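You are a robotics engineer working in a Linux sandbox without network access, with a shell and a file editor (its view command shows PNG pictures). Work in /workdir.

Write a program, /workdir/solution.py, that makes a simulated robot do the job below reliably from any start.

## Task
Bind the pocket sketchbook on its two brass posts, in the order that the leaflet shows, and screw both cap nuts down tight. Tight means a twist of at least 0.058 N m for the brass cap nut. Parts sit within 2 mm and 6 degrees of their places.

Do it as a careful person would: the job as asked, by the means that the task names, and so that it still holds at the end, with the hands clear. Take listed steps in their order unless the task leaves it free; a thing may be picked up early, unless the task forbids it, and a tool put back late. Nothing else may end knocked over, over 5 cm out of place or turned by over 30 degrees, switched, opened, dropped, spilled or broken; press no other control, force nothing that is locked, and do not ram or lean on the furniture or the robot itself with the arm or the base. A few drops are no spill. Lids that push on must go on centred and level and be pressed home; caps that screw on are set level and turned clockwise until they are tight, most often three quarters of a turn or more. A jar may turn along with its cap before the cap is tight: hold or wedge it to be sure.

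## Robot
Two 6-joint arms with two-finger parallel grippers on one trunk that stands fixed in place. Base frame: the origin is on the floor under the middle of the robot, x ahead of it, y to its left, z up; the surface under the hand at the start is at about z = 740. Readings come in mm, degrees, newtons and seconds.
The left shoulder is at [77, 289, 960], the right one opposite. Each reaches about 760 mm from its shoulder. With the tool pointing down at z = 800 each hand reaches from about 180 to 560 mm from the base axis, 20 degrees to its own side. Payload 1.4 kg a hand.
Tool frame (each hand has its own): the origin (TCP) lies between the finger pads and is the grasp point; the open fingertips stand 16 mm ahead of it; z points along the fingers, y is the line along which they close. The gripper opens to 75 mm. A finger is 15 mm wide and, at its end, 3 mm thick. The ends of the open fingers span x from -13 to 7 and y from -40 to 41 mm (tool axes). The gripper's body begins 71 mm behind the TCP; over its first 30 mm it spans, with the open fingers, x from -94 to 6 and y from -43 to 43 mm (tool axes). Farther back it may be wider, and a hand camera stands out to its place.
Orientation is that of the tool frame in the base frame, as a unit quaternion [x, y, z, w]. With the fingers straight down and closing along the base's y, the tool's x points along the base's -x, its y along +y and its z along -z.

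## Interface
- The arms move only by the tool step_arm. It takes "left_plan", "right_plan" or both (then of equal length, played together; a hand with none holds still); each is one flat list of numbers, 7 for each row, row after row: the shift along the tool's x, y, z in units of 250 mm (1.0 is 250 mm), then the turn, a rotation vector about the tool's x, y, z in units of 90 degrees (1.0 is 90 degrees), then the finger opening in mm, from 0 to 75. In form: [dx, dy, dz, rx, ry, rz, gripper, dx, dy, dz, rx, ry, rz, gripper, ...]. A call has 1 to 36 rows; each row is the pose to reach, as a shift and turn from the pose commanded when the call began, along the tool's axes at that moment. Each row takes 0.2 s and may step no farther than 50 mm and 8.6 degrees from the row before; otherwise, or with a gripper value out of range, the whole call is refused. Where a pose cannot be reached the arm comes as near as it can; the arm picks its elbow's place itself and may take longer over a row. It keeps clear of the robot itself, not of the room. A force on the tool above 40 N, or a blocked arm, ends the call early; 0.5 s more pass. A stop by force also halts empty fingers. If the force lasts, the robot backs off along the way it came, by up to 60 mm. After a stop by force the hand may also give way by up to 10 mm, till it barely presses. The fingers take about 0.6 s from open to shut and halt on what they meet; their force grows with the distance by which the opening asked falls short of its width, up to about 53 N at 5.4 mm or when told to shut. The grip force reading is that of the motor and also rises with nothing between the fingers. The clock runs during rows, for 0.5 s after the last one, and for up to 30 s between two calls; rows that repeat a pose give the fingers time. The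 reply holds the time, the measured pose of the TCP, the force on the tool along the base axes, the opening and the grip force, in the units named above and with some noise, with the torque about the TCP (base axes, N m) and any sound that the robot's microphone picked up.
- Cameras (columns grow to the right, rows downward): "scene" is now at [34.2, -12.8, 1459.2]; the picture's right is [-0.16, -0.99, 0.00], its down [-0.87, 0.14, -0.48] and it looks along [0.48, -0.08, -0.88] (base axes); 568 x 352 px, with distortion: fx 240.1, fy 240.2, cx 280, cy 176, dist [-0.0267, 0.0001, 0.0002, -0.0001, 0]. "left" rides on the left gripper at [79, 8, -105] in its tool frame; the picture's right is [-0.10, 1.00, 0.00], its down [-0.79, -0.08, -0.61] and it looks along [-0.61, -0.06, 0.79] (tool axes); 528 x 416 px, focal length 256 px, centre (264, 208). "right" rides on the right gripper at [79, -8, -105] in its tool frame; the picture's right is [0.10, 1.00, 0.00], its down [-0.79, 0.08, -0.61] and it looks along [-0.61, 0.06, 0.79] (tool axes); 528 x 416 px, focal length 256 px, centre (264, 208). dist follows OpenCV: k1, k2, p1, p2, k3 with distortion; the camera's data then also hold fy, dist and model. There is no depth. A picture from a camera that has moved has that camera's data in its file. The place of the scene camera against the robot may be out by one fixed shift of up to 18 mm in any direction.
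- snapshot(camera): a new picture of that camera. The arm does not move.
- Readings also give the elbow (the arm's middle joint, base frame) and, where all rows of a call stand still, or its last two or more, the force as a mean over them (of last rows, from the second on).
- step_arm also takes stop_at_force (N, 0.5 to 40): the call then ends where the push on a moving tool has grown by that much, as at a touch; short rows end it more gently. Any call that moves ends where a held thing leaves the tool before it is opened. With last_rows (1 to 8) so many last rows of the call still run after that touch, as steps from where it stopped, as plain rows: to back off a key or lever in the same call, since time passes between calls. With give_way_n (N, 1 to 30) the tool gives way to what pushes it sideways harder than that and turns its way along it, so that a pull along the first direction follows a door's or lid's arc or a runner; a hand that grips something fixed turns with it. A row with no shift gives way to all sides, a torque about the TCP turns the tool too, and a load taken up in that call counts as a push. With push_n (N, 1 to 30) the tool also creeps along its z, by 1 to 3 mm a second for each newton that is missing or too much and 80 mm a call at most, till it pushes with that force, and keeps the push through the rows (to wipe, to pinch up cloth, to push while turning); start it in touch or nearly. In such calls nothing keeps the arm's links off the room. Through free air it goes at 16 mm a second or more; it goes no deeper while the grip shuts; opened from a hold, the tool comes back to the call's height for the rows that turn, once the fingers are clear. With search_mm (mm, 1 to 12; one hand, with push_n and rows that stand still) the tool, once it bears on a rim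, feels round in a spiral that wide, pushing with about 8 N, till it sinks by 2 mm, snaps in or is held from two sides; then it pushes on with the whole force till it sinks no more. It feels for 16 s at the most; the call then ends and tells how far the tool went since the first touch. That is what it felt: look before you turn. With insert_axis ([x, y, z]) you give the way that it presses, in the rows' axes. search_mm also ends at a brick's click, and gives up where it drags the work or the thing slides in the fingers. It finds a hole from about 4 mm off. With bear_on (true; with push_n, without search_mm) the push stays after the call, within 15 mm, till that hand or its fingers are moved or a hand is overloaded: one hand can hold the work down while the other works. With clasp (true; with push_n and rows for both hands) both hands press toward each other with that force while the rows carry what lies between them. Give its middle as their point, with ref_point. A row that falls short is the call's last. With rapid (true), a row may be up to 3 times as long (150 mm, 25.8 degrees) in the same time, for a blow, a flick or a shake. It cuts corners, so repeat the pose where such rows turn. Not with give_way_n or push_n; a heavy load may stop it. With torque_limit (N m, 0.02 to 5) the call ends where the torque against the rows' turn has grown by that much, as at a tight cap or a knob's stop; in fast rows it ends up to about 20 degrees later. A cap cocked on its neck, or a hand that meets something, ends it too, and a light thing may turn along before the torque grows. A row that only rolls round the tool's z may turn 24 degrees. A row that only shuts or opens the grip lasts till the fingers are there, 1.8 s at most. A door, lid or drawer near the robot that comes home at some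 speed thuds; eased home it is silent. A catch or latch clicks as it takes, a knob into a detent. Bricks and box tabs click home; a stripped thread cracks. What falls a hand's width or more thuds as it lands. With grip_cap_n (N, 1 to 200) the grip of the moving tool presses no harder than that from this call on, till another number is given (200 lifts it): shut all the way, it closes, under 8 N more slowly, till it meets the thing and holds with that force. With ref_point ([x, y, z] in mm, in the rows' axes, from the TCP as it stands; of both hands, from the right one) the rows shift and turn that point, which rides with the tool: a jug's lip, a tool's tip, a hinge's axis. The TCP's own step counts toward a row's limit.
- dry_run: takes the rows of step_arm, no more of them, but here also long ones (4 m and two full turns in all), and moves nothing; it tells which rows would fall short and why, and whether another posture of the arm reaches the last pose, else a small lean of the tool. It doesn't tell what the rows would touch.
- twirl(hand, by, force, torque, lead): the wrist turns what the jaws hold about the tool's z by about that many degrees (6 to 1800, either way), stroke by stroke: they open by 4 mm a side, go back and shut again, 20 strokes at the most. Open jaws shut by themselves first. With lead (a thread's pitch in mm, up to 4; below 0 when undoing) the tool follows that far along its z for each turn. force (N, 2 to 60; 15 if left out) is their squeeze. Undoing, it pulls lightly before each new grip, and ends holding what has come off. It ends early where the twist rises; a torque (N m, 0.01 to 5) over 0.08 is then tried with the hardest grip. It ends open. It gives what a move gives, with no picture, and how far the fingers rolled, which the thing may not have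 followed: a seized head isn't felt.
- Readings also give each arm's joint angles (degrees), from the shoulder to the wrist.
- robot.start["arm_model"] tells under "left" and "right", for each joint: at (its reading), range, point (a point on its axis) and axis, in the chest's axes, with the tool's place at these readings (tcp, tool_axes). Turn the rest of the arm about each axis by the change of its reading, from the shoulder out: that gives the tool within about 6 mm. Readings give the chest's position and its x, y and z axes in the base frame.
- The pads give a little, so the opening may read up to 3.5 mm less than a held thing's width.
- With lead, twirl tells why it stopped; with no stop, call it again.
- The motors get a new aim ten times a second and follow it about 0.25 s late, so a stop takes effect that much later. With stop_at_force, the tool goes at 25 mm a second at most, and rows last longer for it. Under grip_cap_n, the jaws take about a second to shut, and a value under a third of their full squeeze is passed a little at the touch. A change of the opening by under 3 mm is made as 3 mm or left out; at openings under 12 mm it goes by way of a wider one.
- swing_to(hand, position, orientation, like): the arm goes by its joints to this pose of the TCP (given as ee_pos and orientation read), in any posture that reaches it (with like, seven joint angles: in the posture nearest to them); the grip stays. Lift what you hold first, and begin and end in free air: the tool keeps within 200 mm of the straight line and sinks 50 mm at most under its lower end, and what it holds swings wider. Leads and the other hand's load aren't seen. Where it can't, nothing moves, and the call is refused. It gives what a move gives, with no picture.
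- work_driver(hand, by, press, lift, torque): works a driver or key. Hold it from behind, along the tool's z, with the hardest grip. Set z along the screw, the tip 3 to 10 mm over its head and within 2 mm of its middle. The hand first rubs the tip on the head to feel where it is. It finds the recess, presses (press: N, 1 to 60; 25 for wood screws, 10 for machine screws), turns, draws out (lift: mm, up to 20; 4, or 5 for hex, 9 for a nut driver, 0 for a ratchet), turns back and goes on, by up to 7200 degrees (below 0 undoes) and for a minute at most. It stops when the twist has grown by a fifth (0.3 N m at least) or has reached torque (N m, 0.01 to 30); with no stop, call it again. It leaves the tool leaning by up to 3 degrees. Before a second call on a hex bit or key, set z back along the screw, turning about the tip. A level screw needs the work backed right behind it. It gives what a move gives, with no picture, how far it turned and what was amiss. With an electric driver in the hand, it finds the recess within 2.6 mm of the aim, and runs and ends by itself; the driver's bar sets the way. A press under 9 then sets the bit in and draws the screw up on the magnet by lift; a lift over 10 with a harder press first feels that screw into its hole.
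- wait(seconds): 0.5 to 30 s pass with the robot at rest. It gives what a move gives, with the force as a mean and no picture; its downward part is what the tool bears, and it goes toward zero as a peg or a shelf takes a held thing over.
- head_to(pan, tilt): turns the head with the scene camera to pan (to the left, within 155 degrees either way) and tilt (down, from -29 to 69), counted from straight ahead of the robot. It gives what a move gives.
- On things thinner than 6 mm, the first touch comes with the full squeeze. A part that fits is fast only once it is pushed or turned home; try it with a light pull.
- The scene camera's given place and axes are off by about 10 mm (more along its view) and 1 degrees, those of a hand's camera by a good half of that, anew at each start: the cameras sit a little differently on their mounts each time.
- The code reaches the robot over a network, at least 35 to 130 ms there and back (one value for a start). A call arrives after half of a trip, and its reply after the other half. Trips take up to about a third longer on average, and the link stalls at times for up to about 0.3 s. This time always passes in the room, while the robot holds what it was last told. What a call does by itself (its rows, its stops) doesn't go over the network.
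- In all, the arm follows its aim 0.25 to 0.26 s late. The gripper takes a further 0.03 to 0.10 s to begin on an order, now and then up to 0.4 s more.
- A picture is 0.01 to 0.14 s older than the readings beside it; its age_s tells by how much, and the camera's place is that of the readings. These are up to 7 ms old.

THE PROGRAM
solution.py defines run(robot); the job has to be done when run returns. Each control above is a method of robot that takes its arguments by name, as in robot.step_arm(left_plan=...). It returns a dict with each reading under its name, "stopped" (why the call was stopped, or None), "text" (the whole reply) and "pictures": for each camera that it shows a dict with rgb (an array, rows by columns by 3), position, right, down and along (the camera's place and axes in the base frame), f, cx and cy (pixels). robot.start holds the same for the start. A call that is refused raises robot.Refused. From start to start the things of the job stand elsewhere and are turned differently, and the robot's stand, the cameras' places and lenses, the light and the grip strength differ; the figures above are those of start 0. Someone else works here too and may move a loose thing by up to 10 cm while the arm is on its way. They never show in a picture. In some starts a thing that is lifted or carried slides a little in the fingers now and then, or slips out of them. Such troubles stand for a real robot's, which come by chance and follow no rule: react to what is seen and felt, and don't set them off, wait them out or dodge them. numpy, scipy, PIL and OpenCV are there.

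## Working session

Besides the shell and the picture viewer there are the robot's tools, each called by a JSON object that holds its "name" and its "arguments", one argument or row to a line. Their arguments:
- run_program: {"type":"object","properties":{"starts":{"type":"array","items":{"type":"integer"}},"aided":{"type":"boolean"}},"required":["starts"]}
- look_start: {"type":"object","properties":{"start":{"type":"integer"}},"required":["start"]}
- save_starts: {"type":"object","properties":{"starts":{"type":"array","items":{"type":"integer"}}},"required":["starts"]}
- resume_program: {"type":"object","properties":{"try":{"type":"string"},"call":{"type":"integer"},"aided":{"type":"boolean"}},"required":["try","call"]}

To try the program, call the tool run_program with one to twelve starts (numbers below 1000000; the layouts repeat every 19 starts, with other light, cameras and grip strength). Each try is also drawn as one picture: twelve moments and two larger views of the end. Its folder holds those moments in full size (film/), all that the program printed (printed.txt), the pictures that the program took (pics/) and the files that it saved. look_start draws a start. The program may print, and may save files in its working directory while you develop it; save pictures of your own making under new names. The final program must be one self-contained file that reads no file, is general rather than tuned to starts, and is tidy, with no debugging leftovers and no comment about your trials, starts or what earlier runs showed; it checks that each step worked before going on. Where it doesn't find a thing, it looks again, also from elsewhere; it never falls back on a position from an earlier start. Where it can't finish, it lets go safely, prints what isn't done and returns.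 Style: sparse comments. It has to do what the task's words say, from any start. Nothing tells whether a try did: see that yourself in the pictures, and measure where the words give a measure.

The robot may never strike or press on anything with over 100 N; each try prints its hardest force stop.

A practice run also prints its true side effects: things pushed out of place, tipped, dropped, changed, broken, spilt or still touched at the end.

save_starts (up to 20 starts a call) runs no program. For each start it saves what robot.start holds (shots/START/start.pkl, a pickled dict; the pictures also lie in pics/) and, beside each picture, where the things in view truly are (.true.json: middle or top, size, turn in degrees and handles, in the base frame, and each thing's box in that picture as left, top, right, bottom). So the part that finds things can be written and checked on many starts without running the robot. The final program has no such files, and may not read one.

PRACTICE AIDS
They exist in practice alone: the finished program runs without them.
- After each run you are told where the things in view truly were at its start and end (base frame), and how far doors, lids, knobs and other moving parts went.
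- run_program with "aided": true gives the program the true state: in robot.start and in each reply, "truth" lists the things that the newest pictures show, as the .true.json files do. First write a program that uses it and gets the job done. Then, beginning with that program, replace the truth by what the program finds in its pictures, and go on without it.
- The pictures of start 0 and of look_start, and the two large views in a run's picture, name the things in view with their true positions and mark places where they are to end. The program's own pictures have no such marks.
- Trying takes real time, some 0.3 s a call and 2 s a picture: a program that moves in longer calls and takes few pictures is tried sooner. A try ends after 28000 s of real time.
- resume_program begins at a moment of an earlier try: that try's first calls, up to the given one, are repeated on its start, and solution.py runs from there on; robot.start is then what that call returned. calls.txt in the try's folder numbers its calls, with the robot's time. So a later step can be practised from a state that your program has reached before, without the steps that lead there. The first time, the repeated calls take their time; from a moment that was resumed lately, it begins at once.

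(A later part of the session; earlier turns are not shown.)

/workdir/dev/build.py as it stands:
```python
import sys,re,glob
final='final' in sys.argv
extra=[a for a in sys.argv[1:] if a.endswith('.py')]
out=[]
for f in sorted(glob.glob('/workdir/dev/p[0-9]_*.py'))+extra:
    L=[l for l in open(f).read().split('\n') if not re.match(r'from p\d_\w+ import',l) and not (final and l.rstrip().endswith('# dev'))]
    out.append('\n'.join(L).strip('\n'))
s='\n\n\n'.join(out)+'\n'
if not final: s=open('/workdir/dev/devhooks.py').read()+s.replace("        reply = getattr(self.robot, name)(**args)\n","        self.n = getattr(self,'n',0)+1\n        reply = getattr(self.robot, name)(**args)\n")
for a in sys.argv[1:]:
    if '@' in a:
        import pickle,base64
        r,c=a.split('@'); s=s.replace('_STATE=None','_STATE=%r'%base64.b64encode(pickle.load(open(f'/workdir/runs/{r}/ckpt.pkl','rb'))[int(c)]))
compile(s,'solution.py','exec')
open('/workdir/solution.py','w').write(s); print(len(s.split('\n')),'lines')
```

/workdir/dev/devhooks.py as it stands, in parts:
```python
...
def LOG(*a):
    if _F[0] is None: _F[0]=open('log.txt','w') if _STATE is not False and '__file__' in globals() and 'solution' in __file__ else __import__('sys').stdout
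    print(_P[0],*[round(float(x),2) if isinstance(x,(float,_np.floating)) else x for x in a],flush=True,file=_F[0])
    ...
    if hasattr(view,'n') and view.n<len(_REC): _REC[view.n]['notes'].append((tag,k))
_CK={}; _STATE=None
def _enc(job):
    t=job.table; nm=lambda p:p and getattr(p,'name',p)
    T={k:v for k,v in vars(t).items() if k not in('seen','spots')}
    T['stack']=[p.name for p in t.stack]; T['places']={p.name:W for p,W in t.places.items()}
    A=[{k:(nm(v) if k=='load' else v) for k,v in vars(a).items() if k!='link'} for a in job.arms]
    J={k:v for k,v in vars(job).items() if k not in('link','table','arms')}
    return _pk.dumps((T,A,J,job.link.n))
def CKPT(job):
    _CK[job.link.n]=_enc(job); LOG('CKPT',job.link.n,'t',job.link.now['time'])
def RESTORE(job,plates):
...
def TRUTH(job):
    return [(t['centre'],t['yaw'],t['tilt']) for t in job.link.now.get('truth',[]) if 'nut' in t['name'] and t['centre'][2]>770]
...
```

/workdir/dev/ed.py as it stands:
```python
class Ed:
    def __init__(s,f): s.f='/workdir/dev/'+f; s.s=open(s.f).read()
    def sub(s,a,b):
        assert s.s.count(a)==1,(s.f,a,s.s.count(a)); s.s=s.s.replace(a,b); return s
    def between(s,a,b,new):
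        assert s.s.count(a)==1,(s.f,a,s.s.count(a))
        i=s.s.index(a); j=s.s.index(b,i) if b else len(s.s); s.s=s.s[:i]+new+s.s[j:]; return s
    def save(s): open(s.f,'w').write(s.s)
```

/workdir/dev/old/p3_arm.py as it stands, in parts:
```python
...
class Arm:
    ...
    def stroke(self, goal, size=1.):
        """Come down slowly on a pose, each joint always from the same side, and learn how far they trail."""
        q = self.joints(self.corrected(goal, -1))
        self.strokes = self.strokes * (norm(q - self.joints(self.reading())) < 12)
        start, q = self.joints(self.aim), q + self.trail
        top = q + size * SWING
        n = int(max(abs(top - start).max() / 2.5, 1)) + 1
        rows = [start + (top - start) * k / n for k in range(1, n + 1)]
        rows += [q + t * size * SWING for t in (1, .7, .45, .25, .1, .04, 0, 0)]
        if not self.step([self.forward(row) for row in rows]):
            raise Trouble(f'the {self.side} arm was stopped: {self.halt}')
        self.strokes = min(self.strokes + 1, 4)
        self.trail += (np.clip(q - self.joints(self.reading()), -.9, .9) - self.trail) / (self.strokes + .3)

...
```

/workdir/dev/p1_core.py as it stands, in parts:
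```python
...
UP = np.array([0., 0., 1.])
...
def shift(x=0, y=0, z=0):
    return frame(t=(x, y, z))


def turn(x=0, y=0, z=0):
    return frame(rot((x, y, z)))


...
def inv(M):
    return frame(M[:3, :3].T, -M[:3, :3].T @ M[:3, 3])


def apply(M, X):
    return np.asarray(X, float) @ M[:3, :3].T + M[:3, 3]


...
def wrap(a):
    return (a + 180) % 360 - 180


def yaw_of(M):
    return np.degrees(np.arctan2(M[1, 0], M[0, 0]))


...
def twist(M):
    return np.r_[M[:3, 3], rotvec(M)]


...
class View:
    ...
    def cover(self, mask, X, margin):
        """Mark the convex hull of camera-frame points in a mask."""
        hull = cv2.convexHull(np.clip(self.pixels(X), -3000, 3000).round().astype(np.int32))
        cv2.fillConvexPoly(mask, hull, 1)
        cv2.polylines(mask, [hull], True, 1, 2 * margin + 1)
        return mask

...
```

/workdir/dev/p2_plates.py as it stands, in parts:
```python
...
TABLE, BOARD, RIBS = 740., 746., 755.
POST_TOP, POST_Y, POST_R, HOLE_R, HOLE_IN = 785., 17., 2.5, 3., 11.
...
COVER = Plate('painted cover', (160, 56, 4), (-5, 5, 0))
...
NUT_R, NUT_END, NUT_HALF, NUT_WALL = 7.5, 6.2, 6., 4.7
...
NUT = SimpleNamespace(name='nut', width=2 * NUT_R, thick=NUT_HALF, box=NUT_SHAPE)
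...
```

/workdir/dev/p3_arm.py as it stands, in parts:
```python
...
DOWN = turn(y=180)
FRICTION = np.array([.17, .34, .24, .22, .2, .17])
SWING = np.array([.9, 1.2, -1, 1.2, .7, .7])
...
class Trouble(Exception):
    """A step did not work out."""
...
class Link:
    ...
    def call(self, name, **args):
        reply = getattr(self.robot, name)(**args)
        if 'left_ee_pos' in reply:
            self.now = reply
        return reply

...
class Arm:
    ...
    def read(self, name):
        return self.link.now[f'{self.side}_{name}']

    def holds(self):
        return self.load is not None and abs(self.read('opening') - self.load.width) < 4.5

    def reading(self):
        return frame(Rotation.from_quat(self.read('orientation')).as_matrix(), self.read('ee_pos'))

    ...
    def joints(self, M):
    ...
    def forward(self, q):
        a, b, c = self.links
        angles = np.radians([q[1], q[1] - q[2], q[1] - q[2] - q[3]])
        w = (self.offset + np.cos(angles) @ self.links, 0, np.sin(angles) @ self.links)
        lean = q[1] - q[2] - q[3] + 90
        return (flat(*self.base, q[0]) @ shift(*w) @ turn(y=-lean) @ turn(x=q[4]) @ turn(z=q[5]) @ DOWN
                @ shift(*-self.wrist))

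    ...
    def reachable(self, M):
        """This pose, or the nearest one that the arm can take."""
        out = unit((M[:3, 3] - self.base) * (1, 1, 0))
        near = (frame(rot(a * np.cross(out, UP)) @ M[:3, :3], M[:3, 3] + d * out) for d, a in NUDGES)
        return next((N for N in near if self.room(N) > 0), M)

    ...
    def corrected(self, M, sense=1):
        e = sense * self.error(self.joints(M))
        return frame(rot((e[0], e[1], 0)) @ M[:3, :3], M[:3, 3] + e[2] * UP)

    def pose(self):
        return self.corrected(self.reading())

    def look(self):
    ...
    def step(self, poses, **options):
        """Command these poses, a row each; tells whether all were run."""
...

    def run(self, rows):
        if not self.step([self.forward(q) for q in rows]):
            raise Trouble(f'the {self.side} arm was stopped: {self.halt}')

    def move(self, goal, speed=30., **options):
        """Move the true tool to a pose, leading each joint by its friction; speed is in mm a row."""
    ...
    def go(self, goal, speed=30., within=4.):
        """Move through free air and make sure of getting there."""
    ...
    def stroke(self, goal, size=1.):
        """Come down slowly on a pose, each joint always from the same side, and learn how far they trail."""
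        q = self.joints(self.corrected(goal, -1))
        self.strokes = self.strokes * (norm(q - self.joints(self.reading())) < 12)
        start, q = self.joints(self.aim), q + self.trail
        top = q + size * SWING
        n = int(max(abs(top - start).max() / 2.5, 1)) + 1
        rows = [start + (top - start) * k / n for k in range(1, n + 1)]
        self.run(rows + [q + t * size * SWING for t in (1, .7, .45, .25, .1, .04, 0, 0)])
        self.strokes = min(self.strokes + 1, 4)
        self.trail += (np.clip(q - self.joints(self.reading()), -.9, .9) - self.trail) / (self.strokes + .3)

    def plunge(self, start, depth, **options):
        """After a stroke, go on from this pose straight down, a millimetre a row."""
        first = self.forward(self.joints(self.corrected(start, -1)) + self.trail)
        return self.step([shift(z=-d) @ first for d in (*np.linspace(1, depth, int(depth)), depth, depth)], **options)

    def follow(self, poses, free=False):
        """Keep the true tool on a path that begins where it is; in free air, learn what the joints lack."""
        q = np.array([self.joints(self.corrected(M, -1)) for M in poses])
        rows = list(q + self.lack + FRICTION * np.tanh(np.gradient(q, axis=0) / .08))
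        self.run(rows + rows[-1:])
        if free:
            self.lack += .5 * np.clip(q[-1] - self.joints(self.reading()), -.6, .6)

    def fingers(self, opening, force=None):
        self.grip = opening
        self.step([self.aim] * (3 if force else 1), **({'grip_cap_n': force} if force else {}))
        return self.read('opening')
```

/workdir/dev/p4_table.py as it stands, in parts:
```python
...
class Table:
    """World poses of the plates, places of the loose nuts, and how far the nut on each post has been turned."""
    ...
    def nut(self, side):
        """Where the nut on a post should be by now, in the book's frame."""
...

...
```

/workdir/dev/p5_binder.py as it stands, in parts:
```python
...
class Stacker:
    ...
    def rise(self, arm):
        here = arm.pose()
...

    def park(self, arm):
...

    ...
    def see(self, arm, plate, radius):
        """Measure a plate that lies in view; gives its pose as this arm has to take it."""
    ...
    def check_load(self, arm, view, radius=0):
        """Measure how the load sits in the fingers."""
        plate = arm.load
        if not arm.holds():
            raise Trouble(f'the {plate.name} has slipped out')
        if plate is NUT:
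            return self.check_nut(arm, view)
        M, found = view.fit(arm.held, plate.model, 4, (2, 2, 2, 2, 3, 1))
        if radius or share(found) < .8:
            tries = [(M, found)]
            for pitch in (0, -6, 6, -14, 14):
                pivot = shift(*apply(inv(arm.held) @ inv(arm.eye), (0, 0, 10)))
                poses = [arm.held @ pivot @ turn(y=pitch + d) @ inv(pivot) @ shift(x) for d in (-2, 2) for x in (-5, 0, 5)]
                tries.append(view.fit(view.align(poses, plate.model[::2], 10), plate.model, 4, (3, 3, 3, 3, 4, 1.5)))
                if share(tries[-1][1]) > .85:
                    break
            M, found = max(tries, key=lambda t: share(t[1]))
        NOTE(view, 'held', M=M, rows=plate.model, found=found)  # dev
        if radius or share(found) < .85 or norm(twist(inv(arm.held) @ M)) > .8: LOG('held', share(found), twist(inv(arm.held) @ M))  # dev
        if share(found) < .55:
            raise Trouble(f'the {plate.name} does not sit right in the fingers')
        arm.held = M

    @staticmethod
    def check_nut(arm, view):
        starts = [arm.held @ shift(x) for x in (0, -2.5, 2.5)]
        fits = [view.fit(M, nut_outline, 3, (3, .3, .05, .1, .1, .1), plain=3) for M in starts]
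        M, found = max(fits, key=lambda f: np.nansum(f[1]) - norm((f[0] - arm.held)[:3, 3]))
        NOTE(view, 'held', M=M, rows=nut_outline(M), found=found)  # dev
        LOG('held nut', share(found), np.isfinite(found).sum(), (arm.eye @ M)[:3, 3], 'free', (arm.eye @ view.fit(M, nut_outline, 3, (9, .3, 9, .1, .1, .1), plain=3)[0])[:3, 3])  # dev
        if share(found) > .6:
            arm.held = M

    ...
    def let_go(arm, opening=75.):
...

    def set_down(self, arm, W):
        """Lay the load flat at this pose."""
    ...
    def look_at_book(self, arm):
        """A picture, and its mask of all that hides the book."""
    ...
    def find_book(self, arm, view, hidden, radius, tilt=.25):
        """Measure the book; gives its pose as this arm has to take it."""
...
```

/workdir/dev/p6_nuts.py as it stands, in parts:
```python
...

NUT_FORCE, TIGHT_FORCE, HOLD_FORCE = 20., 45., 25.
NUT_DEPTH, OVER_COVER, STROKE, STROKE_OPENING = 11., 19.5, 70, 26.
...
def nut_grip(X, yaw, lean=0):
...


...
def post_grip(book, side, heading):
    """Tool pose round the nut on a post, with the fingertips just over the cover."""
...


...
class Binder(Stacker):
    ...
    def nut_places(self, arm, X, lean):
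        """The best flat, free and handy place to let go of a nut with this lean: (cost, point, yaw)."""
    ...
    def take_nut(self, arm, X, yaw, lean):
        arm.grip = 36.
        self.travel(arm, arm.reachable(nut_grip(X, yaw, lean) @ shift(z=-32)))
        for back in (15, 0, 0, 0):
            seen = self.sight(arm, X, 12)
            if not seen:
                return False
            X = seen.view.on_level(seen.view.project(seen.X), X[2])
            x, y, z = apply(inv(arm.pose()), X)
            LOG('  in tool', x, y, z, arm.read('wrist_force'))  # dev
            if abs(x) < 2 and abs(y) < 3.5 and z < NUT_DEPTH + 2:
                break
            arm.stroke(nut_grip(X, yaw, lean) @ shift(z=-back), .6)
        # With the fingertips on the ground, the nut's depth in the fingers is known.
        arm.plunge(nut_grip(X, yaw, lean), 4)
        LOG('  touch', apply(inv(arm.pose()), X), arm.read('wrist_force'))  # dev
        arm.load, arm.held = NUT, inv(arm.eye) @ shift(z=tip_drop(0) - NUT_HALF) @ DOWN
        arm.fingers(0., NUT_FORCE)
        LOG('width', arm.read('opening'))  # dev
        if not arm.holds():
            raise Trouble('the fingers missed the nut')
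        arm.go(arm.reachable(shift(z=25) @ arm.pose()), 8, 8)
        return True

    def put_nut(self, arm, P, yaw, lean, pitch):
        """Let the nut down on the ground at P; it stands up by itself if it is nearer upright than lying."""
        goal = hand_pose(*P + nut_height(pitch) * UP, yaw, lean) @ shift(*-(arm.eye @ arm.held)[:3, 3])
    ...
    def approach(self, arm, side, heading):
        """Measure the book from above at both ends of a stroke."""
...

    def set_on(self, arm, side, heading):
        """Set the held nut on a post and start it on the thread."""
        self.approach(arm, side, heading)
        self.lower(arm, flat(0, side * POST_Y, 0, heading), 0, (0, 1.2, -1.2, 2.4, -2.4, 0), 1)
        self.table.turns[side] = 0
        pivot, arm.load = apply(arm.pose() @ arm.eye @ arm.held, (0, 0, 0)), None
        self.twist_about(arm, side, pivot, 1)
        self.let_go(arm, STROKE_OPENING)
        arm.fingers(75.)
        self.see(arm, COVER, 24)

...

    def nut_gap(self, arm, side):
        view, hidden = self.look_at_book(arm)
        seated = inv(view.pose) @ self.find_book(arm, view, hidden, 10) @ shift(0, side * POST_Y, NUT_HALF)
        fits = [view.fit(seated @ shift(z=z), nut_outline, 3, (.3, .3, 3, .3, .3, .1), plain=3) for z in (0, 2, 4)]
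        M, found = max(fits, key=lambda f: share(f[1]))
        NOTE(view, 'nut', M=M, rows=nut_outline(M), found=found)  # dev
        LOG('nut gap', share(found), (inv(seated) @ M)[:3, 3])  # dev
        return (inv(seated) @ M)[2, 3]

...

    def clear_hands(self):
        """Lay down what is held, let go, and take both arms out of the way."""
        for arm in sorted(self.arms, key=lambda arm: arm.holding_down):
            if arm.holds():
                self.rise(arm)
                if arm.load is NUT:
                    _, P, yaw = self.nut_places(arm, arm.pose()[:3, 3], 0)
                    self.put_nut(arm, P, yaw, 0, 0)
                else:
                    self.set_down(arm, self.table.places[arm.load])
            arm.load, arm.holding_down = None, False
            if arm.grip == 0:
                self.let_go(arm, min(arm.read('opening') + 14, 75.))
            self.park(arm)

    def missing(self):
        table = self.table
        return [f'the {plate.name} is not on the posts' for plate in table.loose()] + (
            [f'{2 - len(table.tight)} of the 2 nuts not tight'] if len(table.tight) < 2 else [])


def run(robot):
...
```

```bash
cd /workdir
cd dev; python3 - <<'E'
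from ed import Ed
e=Ed('p3_arm.py')
e.between('''    def follow(self''','''    def fingers(''','''    def follow(self, poses, opening, **options):
        """Set the fingers, then keep the true tool on a path that begins where it is."""
        q = np.array([self.joints(self.corrected(M, -1)) for M in poses])
        rows = list(q + self.lack + FRICTION * np.tanh(np.gradient(q, axis=0) / .08))
        pause = [self.aim] * (opening != self.grip) * (1 if opening else 2)
        self.grip = opening
        self.run(pause + [self.forward(row) for row in rows + rows[-1:]], **options)
        if opening:
            self.lack += .5 * np.clip(q[-1] - self.joints(self.reading()), -.6, .6)

''')
e.sub('''    def run(self, rows):
        if not self.step([self.forward(q) for q in rows]):''','''    def run(self, poses, **options):
        if not self.step(poses, **options):''')
e.sub('''        self.run(rows + [q + t * size * SWING for t in (1, .7, .45, .25, .1, .04, 0, 0)])
''','''        rows += [q + t * size * SWING for t in (1, .7, .45, .25, .1, .04, 0, 0)]
        self.run([self.forward(row) for row in rows])
''')
e.save()
e=Ed('p5_binder.py')
e.sub("return self.check_nut(arm, view)","return self.check_nut(arm, view, 2 if radius else .05)")
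e.sub("def check_nut(arm, view):","def check_nut(arm, view, play):")
e.sub("(3, .3, .05, .1, .1, .1), plain=3) for M in starts]","(3, .3, play, .1, .1, .1), plain=3) for M in starts]")
e.save()
e=Ed('p6_nuts.py')
e.between('NUT_FORCE, TIGHT_FORCE','LEANS =','''NUT_FORCE, TIGHT_FORCE, HOLD_FORCE = 20., 60., 25.
NUT_DEPTH, OVER_COVER, STROKE, STROKE_OPENING = 11., 20., 70, 26.
# Twists (N m) of a nut that bears firmly on the cover and of one at its stop; 0.058 is asked for.
FIRM, STOPPED = .14, .3
MAX_TROUBLES = 4
''')
e.between('''        # With the fingertips on the ground''','''        LOG('width', ''','''        arm.plunge(nut_grip(X, yaw, lean), 3)
        x, _, z = apply(inv(arm.pose()), X)
        LOG('  touch', x, z, arm.read('wrist_force'))  # dev
        arm.load, arm.held = NUT, inv(arm.eye) @ shift(x, 0, np.clip(z, 9.5, 13)) @ DOWN
        arm.fingers(0., NUT_FORCE)
''')
e.sub('''        arm.go(arm.reachable(shift(z=25) @ arm.pose()), 8, 8)
        return True
''','''        arm.go(arm.reachable(shift(z=25) @ arm.pose()), 8, 8)
        if not lean:
            self.check_load(arm, arm.look(), 1)
        return True
''')
e.between('''        pivot, arm.load = apply(''','''    def nut_gap(''','''        self.twist_nut(arm, side, (arm.eye @ arm.held)[:3, 3], NUT_FORCE, 1)
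        self.let_go(arm, STROKE_OPENING)
        arm.fingers(75.)
        self.see(arm, COVER, 24)

    def twist_nut(self, arm, side, place, force, parts):
        """Grip the nut at this place in the tool and turn it clockwise by a stroke; gives the twists felt on the way."""
        pivot = apply(arm.pose(), place)
        start, twists = shift(*-pivot - 1.5 * UP) @ arm.pose() @ shift(y=place[1]), []
        for angles in np.linspace((0, 1), (parts - 1, parts), parts) * STROKE / parts:
            angles = np.linspace(*angles, int(STROKE / parts / 8) + 2)
            arm.follow([shift(*pivot) @ turn(z=-a) @ start for a in angles], 0., grip_cap_n=force)
            if abs(arm.read('opening') - NUT.width) > 3:
                del self.table.turns[side]
                raise Trouble('the nut is not on its post')
            self.table.turns[side] += STROKE / parts
            readings = [arm.read('torque')[2]]
            while len(readings) < 3 and np.mean(readings) > STOPPED:
                readings.append(arm.link.call('wait', seconds=.5)[f'{arm.side}_torque'][2])
            twists.append(np.mean(readings))
            LOG('  twist', np.array(readings), (arm.joints(arm.aim) - arm.joints(arm.reading()))[5], arm.read('finger_force'), arm.read('wrist_force'), twist(inv(shift(*pivot) @ turn(z=-angles[-1]) @ start) @ arm.pose())[:3])  # dev
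            if twists[-1] > STOPPED:
                break
        return twists

    def turn_back(self, arm, side, heading):
        """Open the fingers a little and turn them back round the nut."""
        book = self.table.book()
        now = wrap(yaw_of(arm.pose()) + 180 - yaw_of(book))
        headings = np.linspace(now, heading, int(abs(heading - now) / 8) + 2)
        arm.follow([post_grip(book, side, h) for h in headings], STROKE_OPENING)

    def straddle(self, arm, side, heading):
        """Get the nut on a post between the open fingers; gives its place in the tool."""
        for _ in range(5):
            book = self.find_book(arm, *self.look_at_book(arm), 10)
            place = apply(inv(arm.pose()), apply(book, (0, side * POST_Y, OVER_COVER - NUT_DEPTH)))
            LOG('  post in tool', place, book[:2, 3], yaw_of(book))  # dev
            if (abs(place - NUT_DEPTH * UP) < (2.5, 2.5, 2)).all():
                return place
            arm.move(post_grip(book, side, heading), 5)
        raise Trouble('the fingers do not get round the nut')

    def screw_down(self, arm, side, heading):
        """Turn a nut, stroke by stroke, till it stops or has long been bearing firmly on the cover."""
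        table, firm = self.table, []
        arm.grip = STROKE_OPENING
        arm.move(shift(z=22) @ post_grip(self.approach(arm, side, heading), side, heading), 8)
        for _ in range(9 * 360 // STROKE):
            nearly_down = table.nut(side)[2] < NUT_HALF + .1
            place = self.straddle(arm, side, heading)
            twists = self.twist_nut(arm, side, place, *((TIGHT_FORCE, 4) if nearly_down else (NUT_FORCE, 1)))
            LOG('turns', side, table.turns[side], table.book()[:3, 3], yaw_of(table.book()), TRUTH(self))  # dev
            self.turn_back(arm, side, heading)
            if QUICK and _ == 1: table.tight.add(side); self.rise(arm); table.nut = lambda s: Table.nut(SimpleNamespace(tight=(), turns=table.turns), s); return  # dev
            if twists[-1] > STOPPED or nearly_down and np.mean(twists) > FIRM:
                firm.append(max(twists))
            if twists[-1] > STOPPED or len(firm) == 6:
                break
        else:
            raise Trouble('the nut does not get tight')
        arm.go(shift(z=25) @ arm.pose(), 8)
        if self.nut_gap(arm, side) > 2.5:
            raise Trouble('the nut has jammed above the cover')
        print(f'A nut is down on the cover and tight at {max(firm):.2f} N m.')
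        table.tight.add(side)
        self.rise(arm)

''')
e.between('''    def clear_hands(''','''    def missing(''','''    def lay_aside(self, arm):
        """Lay the load down in a free place or, failing that, straight below."""
        try:
            self.rise(arm)
            if arm.load is NUT:
                _, P, yaw = self.nut_places(arm, arm.pose()[:3, 3], 0)
                self.put_nut(arm, P, yaw, 0, 0)
            else:
                self.set_down(arm, self.table.places[arm.load])
        except Trouble:
            if arm.holds():
                arm.move(shift(z=TABLE + 16 - arm.pose()[2, 3]) @ arm.pose(), 5, stop_at_force=6)

    def clear_hands(self):
        """Lay down what is held, let go, and take both arms out of the way."""
        for arm in sorted(self.arms, key=lambda arm: arm.holding_down):
            if arm.holds():
                self.lay_aside(arm)
            arm.load, arm.holding_down = None, False
            if arm.grip == 0:
                self.let_go(arm, min(arm.read('opening') + 14, 75.))
            self.park(arm)

''')
e.save()
e=Ed('devhooks.py')
e.sub("_CK={}; _STATE=None","_CK={}; _STATE=None; _b.QUICK=False")
e.sub("if k not in('seen','spots')}","if k not in('seen','spots','nut')}")
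e.sub("_CK[job.link.n]=_enc(job); LOG('CKPT',job.link.n,'t',job.link.now['time'])","_CK[job.link.n]=_enc(job); LOG('CKPT',job.link.n,'t',job.link.now['time'],__import__('time').strftime('%H:%M:%S'))")
e.save()
e=Ed('build.py')
e.sub("compile(s,","if 'quick' in sys.argv: s=s.replace('_b.QUICK=False','_b.QUICK=True')\ncompile(s,")
e.save()
E
cd ..; grep -n "\.run(\|follow(" dev/p*.py; python3 dev/build.py quick
```

```text
dev/p3_arm.py:251:        self.run([self.forward(row) for row in rows])
dev/p3_arm.py:260:    def follow(self, poses, opening, **options):
dev/p3_arm.py:266:        self.run(pause + [self.forward(row) for row in rows + rows[-1:]], **options)
dev/p6_nuts.py:225:            arm.follow([shift(*pivot) @ turn(z=-a) @ start for a in angles], 0., grip_cap_n=force)
dev/p6_nuts.py:244:        arm.follow([post_grip(book, side, h) for h in headings], STROKE_OPENING)
1803 lines
```

{"name": "run_program", "arguments": {
  "starts": [0,1,3,4,5,6,7,8,9,10,12,13],
  "aided": true
}}

```text
start 0: the program ran to its end; ended at 1048 s after 554 calls; force stops 0; side effects: none; picture: runs/033_start0/film.png
truly, at the start (base frame, mm): sketchbook back middle [506.0, -27.0, 762.0], turned 121.0 degrees; black page block middle [481.0, -415.0, 759.0], turned 0.0 degrees; orange divider middle [495.0, 270.0, 756.0], turned 2.0 degrees; kraft page block middle [487.0, 354.0, 759.0], turned 2.0 degrees; pink divider middle [486.0, -330.0, 756.0], turned 0.0 degrees; white page block middle [484.0, -245.0, 759.0], turned 180.0 degrees; painted cover middle [494.0, 185.0, 757.0], turned 2.0 degrees; brass cap nut middle [300.0, 167.0, 748.0], turned -88.0 degrees; brass cap nut middle [372.0, -216.0, 752.0], turned -91.0 degrees; cover board middle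 [461.0, 269.0, 747.0], turned -88.0 degrees; pages board middle [452.0, -330.0, 747.0], turned -90.0 degrees
truly, at the end (base frame, mm): sketchbook back middle [417.0, 8.0, 762.0], turned 11.0 degrees; black page block middle [416.0, 7.0, 748.0], turned 11.0 degrees; orange divider middle [421.0, 8.0, 753.0], turned 11.0 degrees; kraft page block middle [415.0, 7.0, 759.0], turned 10.0 degrees; pink divider middle [421.0, 9.0, 764.0], turned 11.0 degrees; white page block middle [415.0, 7.0, 769.0], turned 11.0 degrees; painted cover middle [415.0, -41.0, 770.0], turned -30.0 degrees; brass cap nut middle [422.0, -75.0, 748.0], turned -18.0 degrees; brass cap nut middle [317.0, 81.0, 746.0], turned -112.0 degrees; pages board middle [452.0, -330.0, 747.0], turned -90.0 degrees; cover board middle [461.0, 269.0, 747.0], turned -88.0 degrees
Starting over from a new look: the right arm does not reach its goal.
Starting over from a new look: the book is not where it was.
Starting over from a new look: the book is not where it was.
Starting over from a new look: the book is not where it was.
Starting over from a new look: the book is not where it was.
Not done: 2 of the 2 nuts not tight.

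start 1: the program ran to its end; ended at 937 s after 507 calls; force stops 0; side effects: none; picture: runs/033_start1/film.png
truly, at the start (base frame, mm): sketchbook back middle [520.0, -113.0, 762.0], turned 154.0 degrees; black page block middle [481.0, -465.0, 759.0], turned 0.0 degrees; orange divider middle [498.0, 201.0, 756.0], turned 5.0 degrees; kraft page block middle [485.0, 285.0, 759.0], turned 5.0 degrees; pink divider middle [486.0, -380.0, 756.0], turned 0.0 degrees; white page block middle [484.0, -295.0, 759.0], turned 180.0 degrees; painted cover middle [502.0, 116.0, 757.0], turned 5.0 degrees; brass cap nut middle [296.0, 160.0, 746.0], turned -167.0 degrees; brass cap nut middle [403.0, -242.0, 746.0], turned -95.0 degrees; pages board middle [452.0, -380.0, 747.0], turned -90.0 degrees; cover board middle [464.0, 198.0, 747.0], turned -85.0 degrees
truly, at the end (base frame, mm): sketchbook back middle [416.0, 1.0, 762.0], turned 11.0 degrees; black page block middle [415.0, 0.0, 748.0], turned 11.0 degrees; orange divider middle [420.0, 1.0, 753.0], turned 11.0 degrees; kraft page block middle [415.0, 0.0, 759.0], turned 10.0 degrees; pink divider middle [420.0, 1.0, 764.0], turned 10.0 degrees; white page block middle [414.0, 2.0, 769.0], turned 11.0 degrees; painted cover middle [422.0, -16.0, 778.0], turned -3.0 degrees; brass cap nut middle [359.0, -15.0, 789.0], turned 87.0 degrees; brass cap nut middle [366.0, -46.0, 746.0], turned -141.0 degrees; pages board middle [452.0, -380.0, 747.0], turned -90.0 degrees; cover board middle [464.0, 198.0, 747.0], turned -85.0 degrees
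Starting over from a new look: the book is not where it was.
Starting over from a new look: the left arm does not reach its goal.
Starting over from a new look: the left arm does not reach its goal.
Starting over from a new look: the left arm does not reach its goal.
Starting over from a new look: the left arm does not reach its goal.
Not done: 2 of the 2 nuts not tight.

start 3: the program ran to its end; ended at 815 s after 444 calls; force stops 1, the hardest at 43 N; side effects: none; picture: runs/033_start3/film.png
truly, at the start (base frame, mm): sketchbook back middle [354.0, 16.0, 762.0], turned -97.0 degrees; black page block middle [381.0, -415.0, 759.0], turned 0.0 degrees; orange divider middle [410.0, 274.0, 756.0], turned -3.0 degrees; kraft page block middle [409.0, 359.0, 759.0], turned -3.0 degrees; pink divider middle [386.0, -330.0, 756.0], turned 0.0 degrees; white page block middle [384.0, -245.0, 759.0], turned 180.0 degrees; painted cover middle [401.0, 189.0, 757.0], turned -3.0 degrees; brass cap nut middle [225.0, 163.0, 752.0], turned 101.0 degrees; brass cap nut middle [245.0, -250.0, 752.0], turned -121.0 degrees; pages board middle [352.0, -330.0, 747.0], turned -90.0 degrees; cover board middle [376.0, 275.0, 747.0], turned -93.0 degrees; binding leaflet middle [681.0, 42.0, 873.0], turned -86.0 degrees
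truly, at the end (base frame, mm): sketchbook back middle [338.0, 67.0, 762.0], turned 102.0 degrees; black page block middle [338.0, 66.0, 748.0], turned 102.0 degrees; orange divider middle [337.0, 70.0, 753.0], turned 102.0 degrees; kraft page block middle [339.0, 65.0, 759.0], turned 102.0 degrees; pink divider middle [337.0, 70.0, 764.0], turned 102.0 degrees; white page block middle [339.0, 65.0, 769.0], turned 102.0 degrees; painted cover middle [338.0, 66.0, 775.0], turned 102.0 degrees; brass cap nut middle [336.0, -4.0, 788.0], turned -19.0 degrees; brass cap nut middle [369.0, 3.0, 788.0], turned 162.0 degrees; pages board middle [352.0, -330.0, 747.0], turned -90.0 degrees; cover board middle [377.0, 276.0, 747.0], turned -93.0 degrees
Starting over from a new look: the black page block is not where it was.
Starting over from a new look: the book is not where it was.
The sketchbook is bound.

start 4: the program ran to its end; ended at 2015 s after 1047 calls; force stops 0; side effects: none; picture: runs/033_start4/film.png
truly, at the start (base frame, mm): sketchbook back middle [476.0, 36.0, 762.0], turned 174.0 degrees; black page block middle [431.0, -365.0, 759.0], turned 0.0 degrees; orange divider middle [452.0, 285.0, 756.0], turned 8.0 degrees; kraft page block middle [435.0, 368.0, 759.0], turned 8.0 degrees; pink divider middle [436.0, -280.0, 756.0], turned 0.0 degrees; white page block middle [434.0, -195.0, 759.0], turned -180.0 degrees; painted cover middle [459.0, 200.0, 757.0], turned 8.0 degrees; brass cap nut middle [311.0, 159.0, 752.0], turned -22.0 degrees; brass cap nut middle [318.0, -376.0, 752.0], turned -60.0 degrees; cover board middle [418.0, 280.0, 747.0], turned -82.0 degrees; pages board middle [402.0, -280.0, 747.0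], turned -90.0 degrees
truly, at the end (base frame, mm): sketchbook back middle [310.0, -50.0, 762.0], turned -108.0 degrees; black page block middle [311.0, -49.0, 748.0], turned -109.0 degrees; orange divider middle [309.0, -55.0, 753.0], turned -109.0 degrees; kraft page block middle [311.0, -49.0, 759.0], turned -109.0 degrees; pink divider middle [309.0, -54.0, 764.0], turned -109.0 degrees; white page block middle [311.0, -49.0, 769.0], turned -108.0 degrees; painted cover middle [310.0, -51.0, 775.0], turned -108.0 degrees; brass cap nut middle [348.0, 10.0, 788.0], turned 111.0 degrees; brass cap nut middle [316.0, 21.0, 788.0], turned 105.0 degrees; pages board middle [402.0, -281.0, 747.0], turned -90.0 degrees; cover board middle [418.0, 280.0, 747.0], turned -82.0 degrees
Starting over from a new look: the nut is not on its post.
Starting over from a new look: the fingers missed the nut.
The sketchbook is bound.

start 5: the program ran to its end; ended at 913 s after 500 calls; force stops 0; side effects: none; picture: runs/033_start5/film.png
truly, at the start (base frame, mm): sketchbook back middle [430.0, 43.0, 762.0], turned 55.0 degrees; black page block middle [381.0, -365.0, 759.0], turned 0.0 degrees; orange divider middle [398.0, 320.0, 756.0], turned 2.0 degrees; kraft page block middle [389.0, 404.0, 759.0], turned 2.0 degrees; pink divider middle [386.0, -280.0, 756.0], turned 0.0 degrees; white page block middle [384.0, -195.0, 759.0], turned 180.0 degrees; painted cover middle [397.0, 234.0, 757.0], turned 2.0 degrees; brass cap nut middle [292.0, 366.0, 752.0], turned 4.0 degrees; brass cap nut middle [271.0, -242.0, 752.0], turned 124.0 degrees; cover board middle [364.0, 318.0, 747.0], turned -88.0 degrees; pages board middle [352.0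, -280.0, 747.0], turned -90.0 degrees; binding leaflet middle [674.0, 63.0, 873.0], turned -84.0 degrees
truly, at the end (base frame, mm): sketchbook back middle [351.0, 57.0, 762.0], turned 94.0 degrees; black page block middle [351.0, 55.0, 748.0], turned 94.0 degrees; orange divider middle [351.0, 61.0, 753.0], turned 94.0 degrees; kraft page block middle [352.0, 55.0, 759.0], turned 94.0 degrees; pink divider middle [351.0, 61.0, 764.0], turned 94.0 degrees; white page block middle [352.0, 55.0, 769.0], turned 94.0 degrees; painted cover middle [352.0, 51.0, 782.0], turned 94.0 degrees; brass cap nut middle [348.0, -17.0, 795.0], turned -145.0 degrees; brass cap nut middle [378.0, -8.0, 794.0], turned -157.0 degrees; cover board middle [364.0, 318.0, 747.0], turned -88.0 degrees; pages board middle [352.0, -280.0, 747.0], turned -90.0 degrees
Starting over from a new look: the left arm does not reach its goal.
Starting over from a new look: the book is not where it was.
Starting over from a new look: the book is not where it was.
Starting over from a new look: the book is not where it was.
Starting over from a new look: the book is not where it was.
Not done: 2 of the 2 nuts not tight.

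start 6: the program ran to its end; ended at 1097 s after 586 calls; force stops 0; side effects: none; picture: runs/033_start6/film.png
truly, at the start (base frame, mm): sketchbook back middle [530.0, 15.0, 762.0], turned -122.0 degrees; black page block middle [531.0, -365.0, 759.0], turned 0.0 degrees; orange divider middle [511.0, 292.0, 756.0], turned 0.0 degrees; kraft page block middle [506.0, 377.0, 759.0], turned 0.0 degrees; pink divider middle [536.0, -280.0, 756.0], turned 0.0 degrees; white page block middle [534.0, -195.0, 759.0], turned -180.0 degrees; painted cover middle [506.0, 207.0, 757.0], turned 0.0 degrees; brass cap nut middle [397.0, 342.0, 752.0], turned 98.0 degrees; brass cap nut middle [414.0, -149.0, 749.0], turned 148.0 degrees; cover board middle [477.0, 292.0, 747.0], turned -90.0 degrees; pages board middle [502.0, -280.0, 747.0], turned -90.0 degrees
truly, at the end (base frame, mm): sketchbook back middle [417.0, 26.0, 762.0], turned 9.0 degrees; black page block middle [416.0, 25.0, 748.0], turned 9.0 degrees; orange divider middle [421.0, 26.0, 753.0], turned 9.0 degrees; kraft page block middle [415.0, 24.0, 759.0], turned 8.0 degrees; pink divider middle [421.0, 26.0, 764.0], turned 9.0 degrees; white page block middle [415.0, 24.0, 769.0], turned 9.0 degrees; painted cover middle [419.0, -16.0, 770.0], turned -6.0 degrees; brass cap nut middle [348.0, 119.0, 746.0], turned 56.0 degrees; brass cap nut middle [346.0, -33.0, 748.0], turned -4.0 degrees; cover board middle [477.0, 293.0, 747.0], turned -90.0 degrees; pages board middle [502.0, -280.0, 747.0], turned -90.0 degrees
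Starting over from a new look: the book is not where it was.
Starting over from a new look: the book is not where it was.
Starting over from a new look: the book is not where it was.
Starting over from a new look: the book is not where it was.
Starting over from a new look: the book is not where it was.
Not done: 2 of the 2 nuts not tight.

start 7: the program ran to its end; ended at 787 s after 418 calls; force stops 0; side effects: none; picture: runs/033_start7/film.png
truly, at the start (base frame, mm): sketchbook back middle [484.0, 18.0, 762.0], turned -40.0 degrees; black page block middle [431.0, -365.0, 759.0], turned 0.0 degrees; orange divider middle [425.0, 306.0, 756.0], turned -5.0 degrees; kraft page block middle [427.0, 391.0, 759.0], turned -5.0 degrees; pink divider middle [436.0, -280.0, 756.0], turned 0.0 degrees; white page block middle [434.0, -195.0, 759.0], turned 180.0 degrees; painted cover middle [414.0, 222.0, 757.0], turned -5.0 degrees; brass cap nut middle [310.0, 209.0, 752.0], turned -125.0 degrees; brass cap nut middle [296.0, -283.0, 752.0], turned 34.0 degrees; cover board middle [391.0, 309.0, 747.0], turned -95.0 degrees; pages board middle [402.0, -280.0, 747.0], turned -90.0 degrees
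truly, at the end (base frame, mm): sketchbook back middle [329.0, 68.0, 762.0], turned 98.0 degrees; black page block middle [329.0, 66.0, 748.0], turned 98.0 degrees; orange divider middle [328.0, 72.0, 753.0], turned 99.0 degrees; kraft page block middle [329.0, 66.0, 759.0], turned 98.0 degrees; pink divider middle [328.0, 71.0, 764.0], turned 99.0 degrees; white page block middle [329.0, 66.0, 769.0], turned 99.0 degrees; painted cover middle [329.0, 67.0, 775.0], turned 99.0 degrees; brass cap nut middle [322.0, -3.0, 788.0], turned 40.0 degrees; brass cap nut middle [356.0, 2.0, 788.0], turned 20.0 degrees; cover board middle [391.0, 309.0, 747.0], turned -95.0 degrees; pages board middle [402.0, -280.0, 747.0], turned -90.0 degrees
The sketchbook is bound.

start 8: the program ran to its end; ended at 439 s after 207 calls; force stops 0; side effects: none; picture: runs/033_start8/film.png
truly, at the start (base frame, mm): sketchbook back middle [524.0, 37.0, 762.0], turned 24.0 degrees; black page block middle [531.0, -365.0, 759.0], turned 0.0 degrees; orange divider middle [521.0, 306.0, 756.0], turned -2.0 degrees; kraft page block middle [519.0, 391.0, 759.0], turned -2.0 degrees; pink divider middle [536.0, -280.0, 756.0], turned 0.0 degrees; white page block middle [534.0, -195.0, 759.0], turned 180.0 degrees; painted cover middle [514.0, 221.0, 757.0], turned -2.0 degrees; brass cap nut middle [408.0, 250.0, 752.0], turned -15.0 degrees; brass cap nut middle [534.0, -474.0, 746.0], turned 126.0 degrees; cover board middle [487.0, 307.0, 747.0], turned -92.0 degrees; pages board middle [502.0, -280.0, 747.0], turned -90.0 degrees
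truly, at the end (base frame, mm): sketchbook back middle [419.0, 33.0, 762.0], turned 8.0 degrees; black page block middle [526.0, -365.0, 759.0], turned 0.0 degrees; orange divider middle [521.0, 306.0, 756.0], turned -2.0 degrees; kraft page block middle [519.0, 391.0, 759.0], turned -2.0 degrees; pink divider middle [536.0, -280.0, 756.0], turned 0.0 degrees; white page block middle [534.0, -195.0, 759.0], turned -180.0 degrees; painted cover middle [514.0, 221.0, 757.0], turned -2.0 degrees; brass cap nut middle [408.0, 250.0, 752.0], turned -15.0 degrees; cover board middle [487.0, 307.0, 747.0], turned -92.0 degrees; pages board middle [502.0, -280.0, 747.0], turned -90.0 degrees
Starting over from a new look: the book is not where it was.
Starting over from a new look: the book is not where it was.
Starting over from a new look: the book is not where it was.
Starting over from a new look: the book is not where it was.
Starting over from a new look: the book is not where it was.
Not done: the black page block is not on the posts; the orange divider is not on the posts; the kraft page block is not on the posts; the pink divider is not on the posts; the white page block is not on the posts; the painted cover is not on the posts; 2 of the 2 nuts not tight.

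start 9: the program ran to its end; ended at 919 s after 510 calls; force stops 0; side effects: none; picture: runs/033_start9/film.png
truly, at the start (base frame, mm): sketchbook back middle [469.0, 50.0, 762.0], turned 15.0 degrees; black page block middle [431.0, -315.0, 759.0], turned 0.0 degrees; orange divider middle [445.0, 365.0, 756.0], turned -2.0 degrees; kraft page block middle [443.0, 450.0, 759.0], turned -2.0 degrees; pink divider middle [436.0, -230.0, 756.0], turned 0.0 degrees; white page block middle [434.0, -145.0, 759.0], turned 180.0 degrees; painted cover middle [438.0, 280.0, 757.0], turned -2.0 degrees; brass cap nut middle [281.0, 200.0, 746.0], turned -50.0 degrees; brass cap nut middle [305.0, -387.0, 746.0], turned 127.0 degrees; pages board middle [402.0, -230.0, 747.0], turned -90.0 degrees; cover board middle [411.0, 366.0, 747.0], turned -92.0 degrees
truly, at the end (base frame, mm): sketchbook back middle [341.0, 73.0, 762.0], turned 99.0 degrees; black page block middle [341.0, 71.0, 748.0], turned 99.0 degrees; orange divider middle [341.0, 77.0, 753.0], turned 99.0 degrees; kraft page block middle [341.0, 71.0, 759.0], turned 99.0 degrees; pink divider middle [340.0, 77.0, 764.0], turned 99.0 degrees; white page block middle [342.0, 71.0, 769.0], turned 99.0 degrees; painted cover middle [341.0, 73.0, 775.0], turned 99.0 degrees; brass cap nut middle [335.0, 2.0, 788.0], turned 130.0 degrees; brass cap nut middle [369.0, 7.0, 788.0], turned 175.0 degrees; cover board middle [411.0, 366.0, 747.0], turned -92.0 degrees; pages board middle [402.0, -230.0, 747.0], turned -90.0 degrees
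Starting over from a new look: the left arm was stopped: stopped in row 6 (left hand): the held thing left the tool; the commanded pose is now the measured one.
Starting over from a new look: the left arm was stopped: stopped in row 5 (left hand): the held thing left the tool; the commanded pose is now the measured one.
The sketchbook is bound.

start 10: the program ran to its end; ended at 3736 s after 1667 calls; force stops 0; side effects: none; picture: runs/033_start10/film.png
truly, at the start (base frame, mm): sketchbook back middle [366.0, 22.0, 762.0], turned -31.0 degrees; black page block middle [381.0, -365.0, 759.0], turned 0.0 degrees; orange divider middle [417.0, 282.0, 756.0], turned -2.0 degrees; kraft page block middle [415.0, 367.0, 759.0], turned -2.0 degrees; pink divider middle [386.0, -280.0, 756.0], turned 0.0 degrees; white page block middle [384.0, -195.0, 759.0], turned 180.0 degrees; painted cover middle [409.0, 197.0, 757.0], turned -2.0 degrees; brass cap nut middle [225.0, 266.0, 749.0], turned 144.0 degrees; brass cap nut middle [256.0, -357.0, 752.0], turned -33.0 degrees; cover board middle [383.0, 283.0, 747.0], turned -92.0 degrees; pages board middle [352.0, -280.0, 747.0], turned -90.0 degrees; binding leaflet middle [682.0, 26.0, 873.0], turned -98.0 degrees
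truly, at the end (base frame, mm): sketchbook back middle [413.0, 5.0, 762.0], turned 8.0 degrees; black page block middle [412.0, 5.0, 748.0], turned 8.0 degrees; orange divider middle [417.0, 6.0, 753.0], turned 8.0 degrees; kraft page block middle [411.0, 4.0, 759.0], turned 8.0 degrees; pink divider middle [417.0, 5.0, 764.0], turned 8.0 degrees; white page block middle [411.0, 4.0, 769.0], turned 8.0 degrees; painted cover middle [408.0, 2.0, 782.0], turned 9.0 degrees; brass cap nut middle [313.0, 68.0, 746.0], turned 136.0 degrees; brass cap nut middle [256.0, -357.0, 752.0], turned -33.0 degrees; pages board middle [352.0, -280.0, 747.0], turned -90.0 degrees; cover board middle [382.0, 284.0, 747.0], turned -92.0 degrees
Starting over from a new look: the book is not where it was.
Not done: 2 of the 2 nuts not tight.

start 12: the program ran to its end; ended at 541 s after 275 calls; force stops 0; side effects: none; picture: runs/033_start12/film.png
truly, at the start (base frame, mm): sketchbook back middle [565.0, -42.0, 762.0], turned 144.0 degrees; black page block middle [581.0, -415.0, 759.0], turned 0.0 degrees; orange divider middle [563.0, 255.0, 756.0], turned -2.0 degrees; kraft page block middle [562.0, 340.0, 759.0], turned -2.0 degrees; pink divider middle [586.0, -330.0, 756.0], turned 0.0 degrees; white page block middle [584.0, -245.0, 759.0], turned 180.0 degrees; painted cover middle [556.0, 170.0, 757.0], turned -2.0 degrees; brass cap nut middle [396.0, 213.0, 752.0], turned 97.0 degrees; brass cap nut middle [522.0, -176.0, 746.0], turned 169.0 degrees; pages board middle [552.0, -330.0, 747.0], turned -90.0 degrees; cover board middle [529.0, 257.0, 747.0], turned -92.0 degrees
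truly, at the end (base frame, mm): sketchbook back middle [442.0, 11.0, 762.0], turned 12.0 degrees; black page block middle [441.0, 10.0, 748.0], turned 12.0 degrees; orange divider middle [446.0, 12.0, 753.0], turned 12.0 degrees; kraft page block middle [440.0, 11.0, 759.0], turned 12.0 degrees; pink divider middle [446.0, 11.0, 771.0], turned 11.0 degrees; white page block middle [583.0, -245.0, 759.0], turned 180.0 degrees; painted cover middle [556.0, 170.0, 757.0], turned -2.0 degrees; brass cap nut middle [396.0, 213.0, 752.0], turned 97.0 degrees; brass cap nut middle [522.0, -176.0, 746.0], turned 169.0 degrees; pages board middle [552.0, -330.0, 747.0], turned -90.0 degrees; cover board middle [530.0, 257.0, 747.0], turned -92.0 degrees
Starting over from a new look: the left arm does not reach its goal.
Starting over from a new look: the left arm was stopped: stopped in row 11 (left hand): the held thing left the tool; the commanded pose is now the measured one.
Starting over from a new look: the right arm does not reach its goal.
Starting over from a new look: the right arm does not reach its goal.
Starting over from a new look: the right arm does not reach its goal.
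Not done: the white page block is not on the posts; the painted cover is not on the posts; 2 of the 2 nuts not tight.

start 13: the program ran to its end; ended at 1026 s after 565 calls; force stops 0; side effects: none; picture: runs/033_start13/film.png
truly, at the start (base frame, mm): sketchbook back middle [455.0, -66.0, 762.0], turned 16.0 degrees; black page block middle [531.0, -365.0, 759.0], turned 0.0 degrees; orange divider middle [532.0, 301.0, 756.0], turned 12.0 degrees; kraft page block middle [509.0, 383.0, 759.0], turned 12.0 degrees; pink divider middle [536.0, -280.0, 756.0], turned 0.0 degrees; white page block middle [534.0, -195.0, 759.0], turned 180.0 degrees; painted cover middle [545.0, 217.0, 757.0], turned 12.0 degrees; brass cap nut middle [406.0, 164.0, 752.0], turned -98.0 degrees; brass cap nut middle [571.0, -438.0, 746.0], turned -101.0 degrees; pages board middle [502.0, -280.0, 747.0], turned -90.0 degrees; cover board middle [499.0, 294.0, 747.0], turned -78.0 degrees
truly, at the end (base frame, mm): sketchbook back middle [416.0, 12.0, 762.0], turned 10.0 degrees; black page block middle [415.0, 11.0, 748.0], turned 10.0 degrees; orange divider middle [420.0, 11.0, 753.0], turned 9.0 degrees; kraft page block middle [414.0, 11.0, 759.0], turned 10.0 degrees; pink divider middle [420.0, 11.0, 764.0], turned 9.0 degrees; white page block middle [414.0, 10.0, 769.0], turned 9.0 degrees; painted cover middle [408.0, -4.0, 782.0], turned -6.0 degrees; brass cap nut middle [341.0, 16.0, 795.0], turned 96.0 degrees; brass cap nut middle [571.0, -438.0, 746.0], turned -101.0 degrees; pages board middle [503.0, -279.0, 747.0], turned -90.0 degrees; cover board middle [499.0, 294.0, 747.0], turned -78.0 degrees
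Starting over from a new look: the left arm does not reach its goal.
Starting over from a new look: the book is not where it was.
Starting over from a new look: the book is not where it was.
Starting over from a new look: the fingers missed the nut.
Starting over from a new look: the left arm does not reach its goal.
Not done: 2 of the 2 nuts not tight.
```

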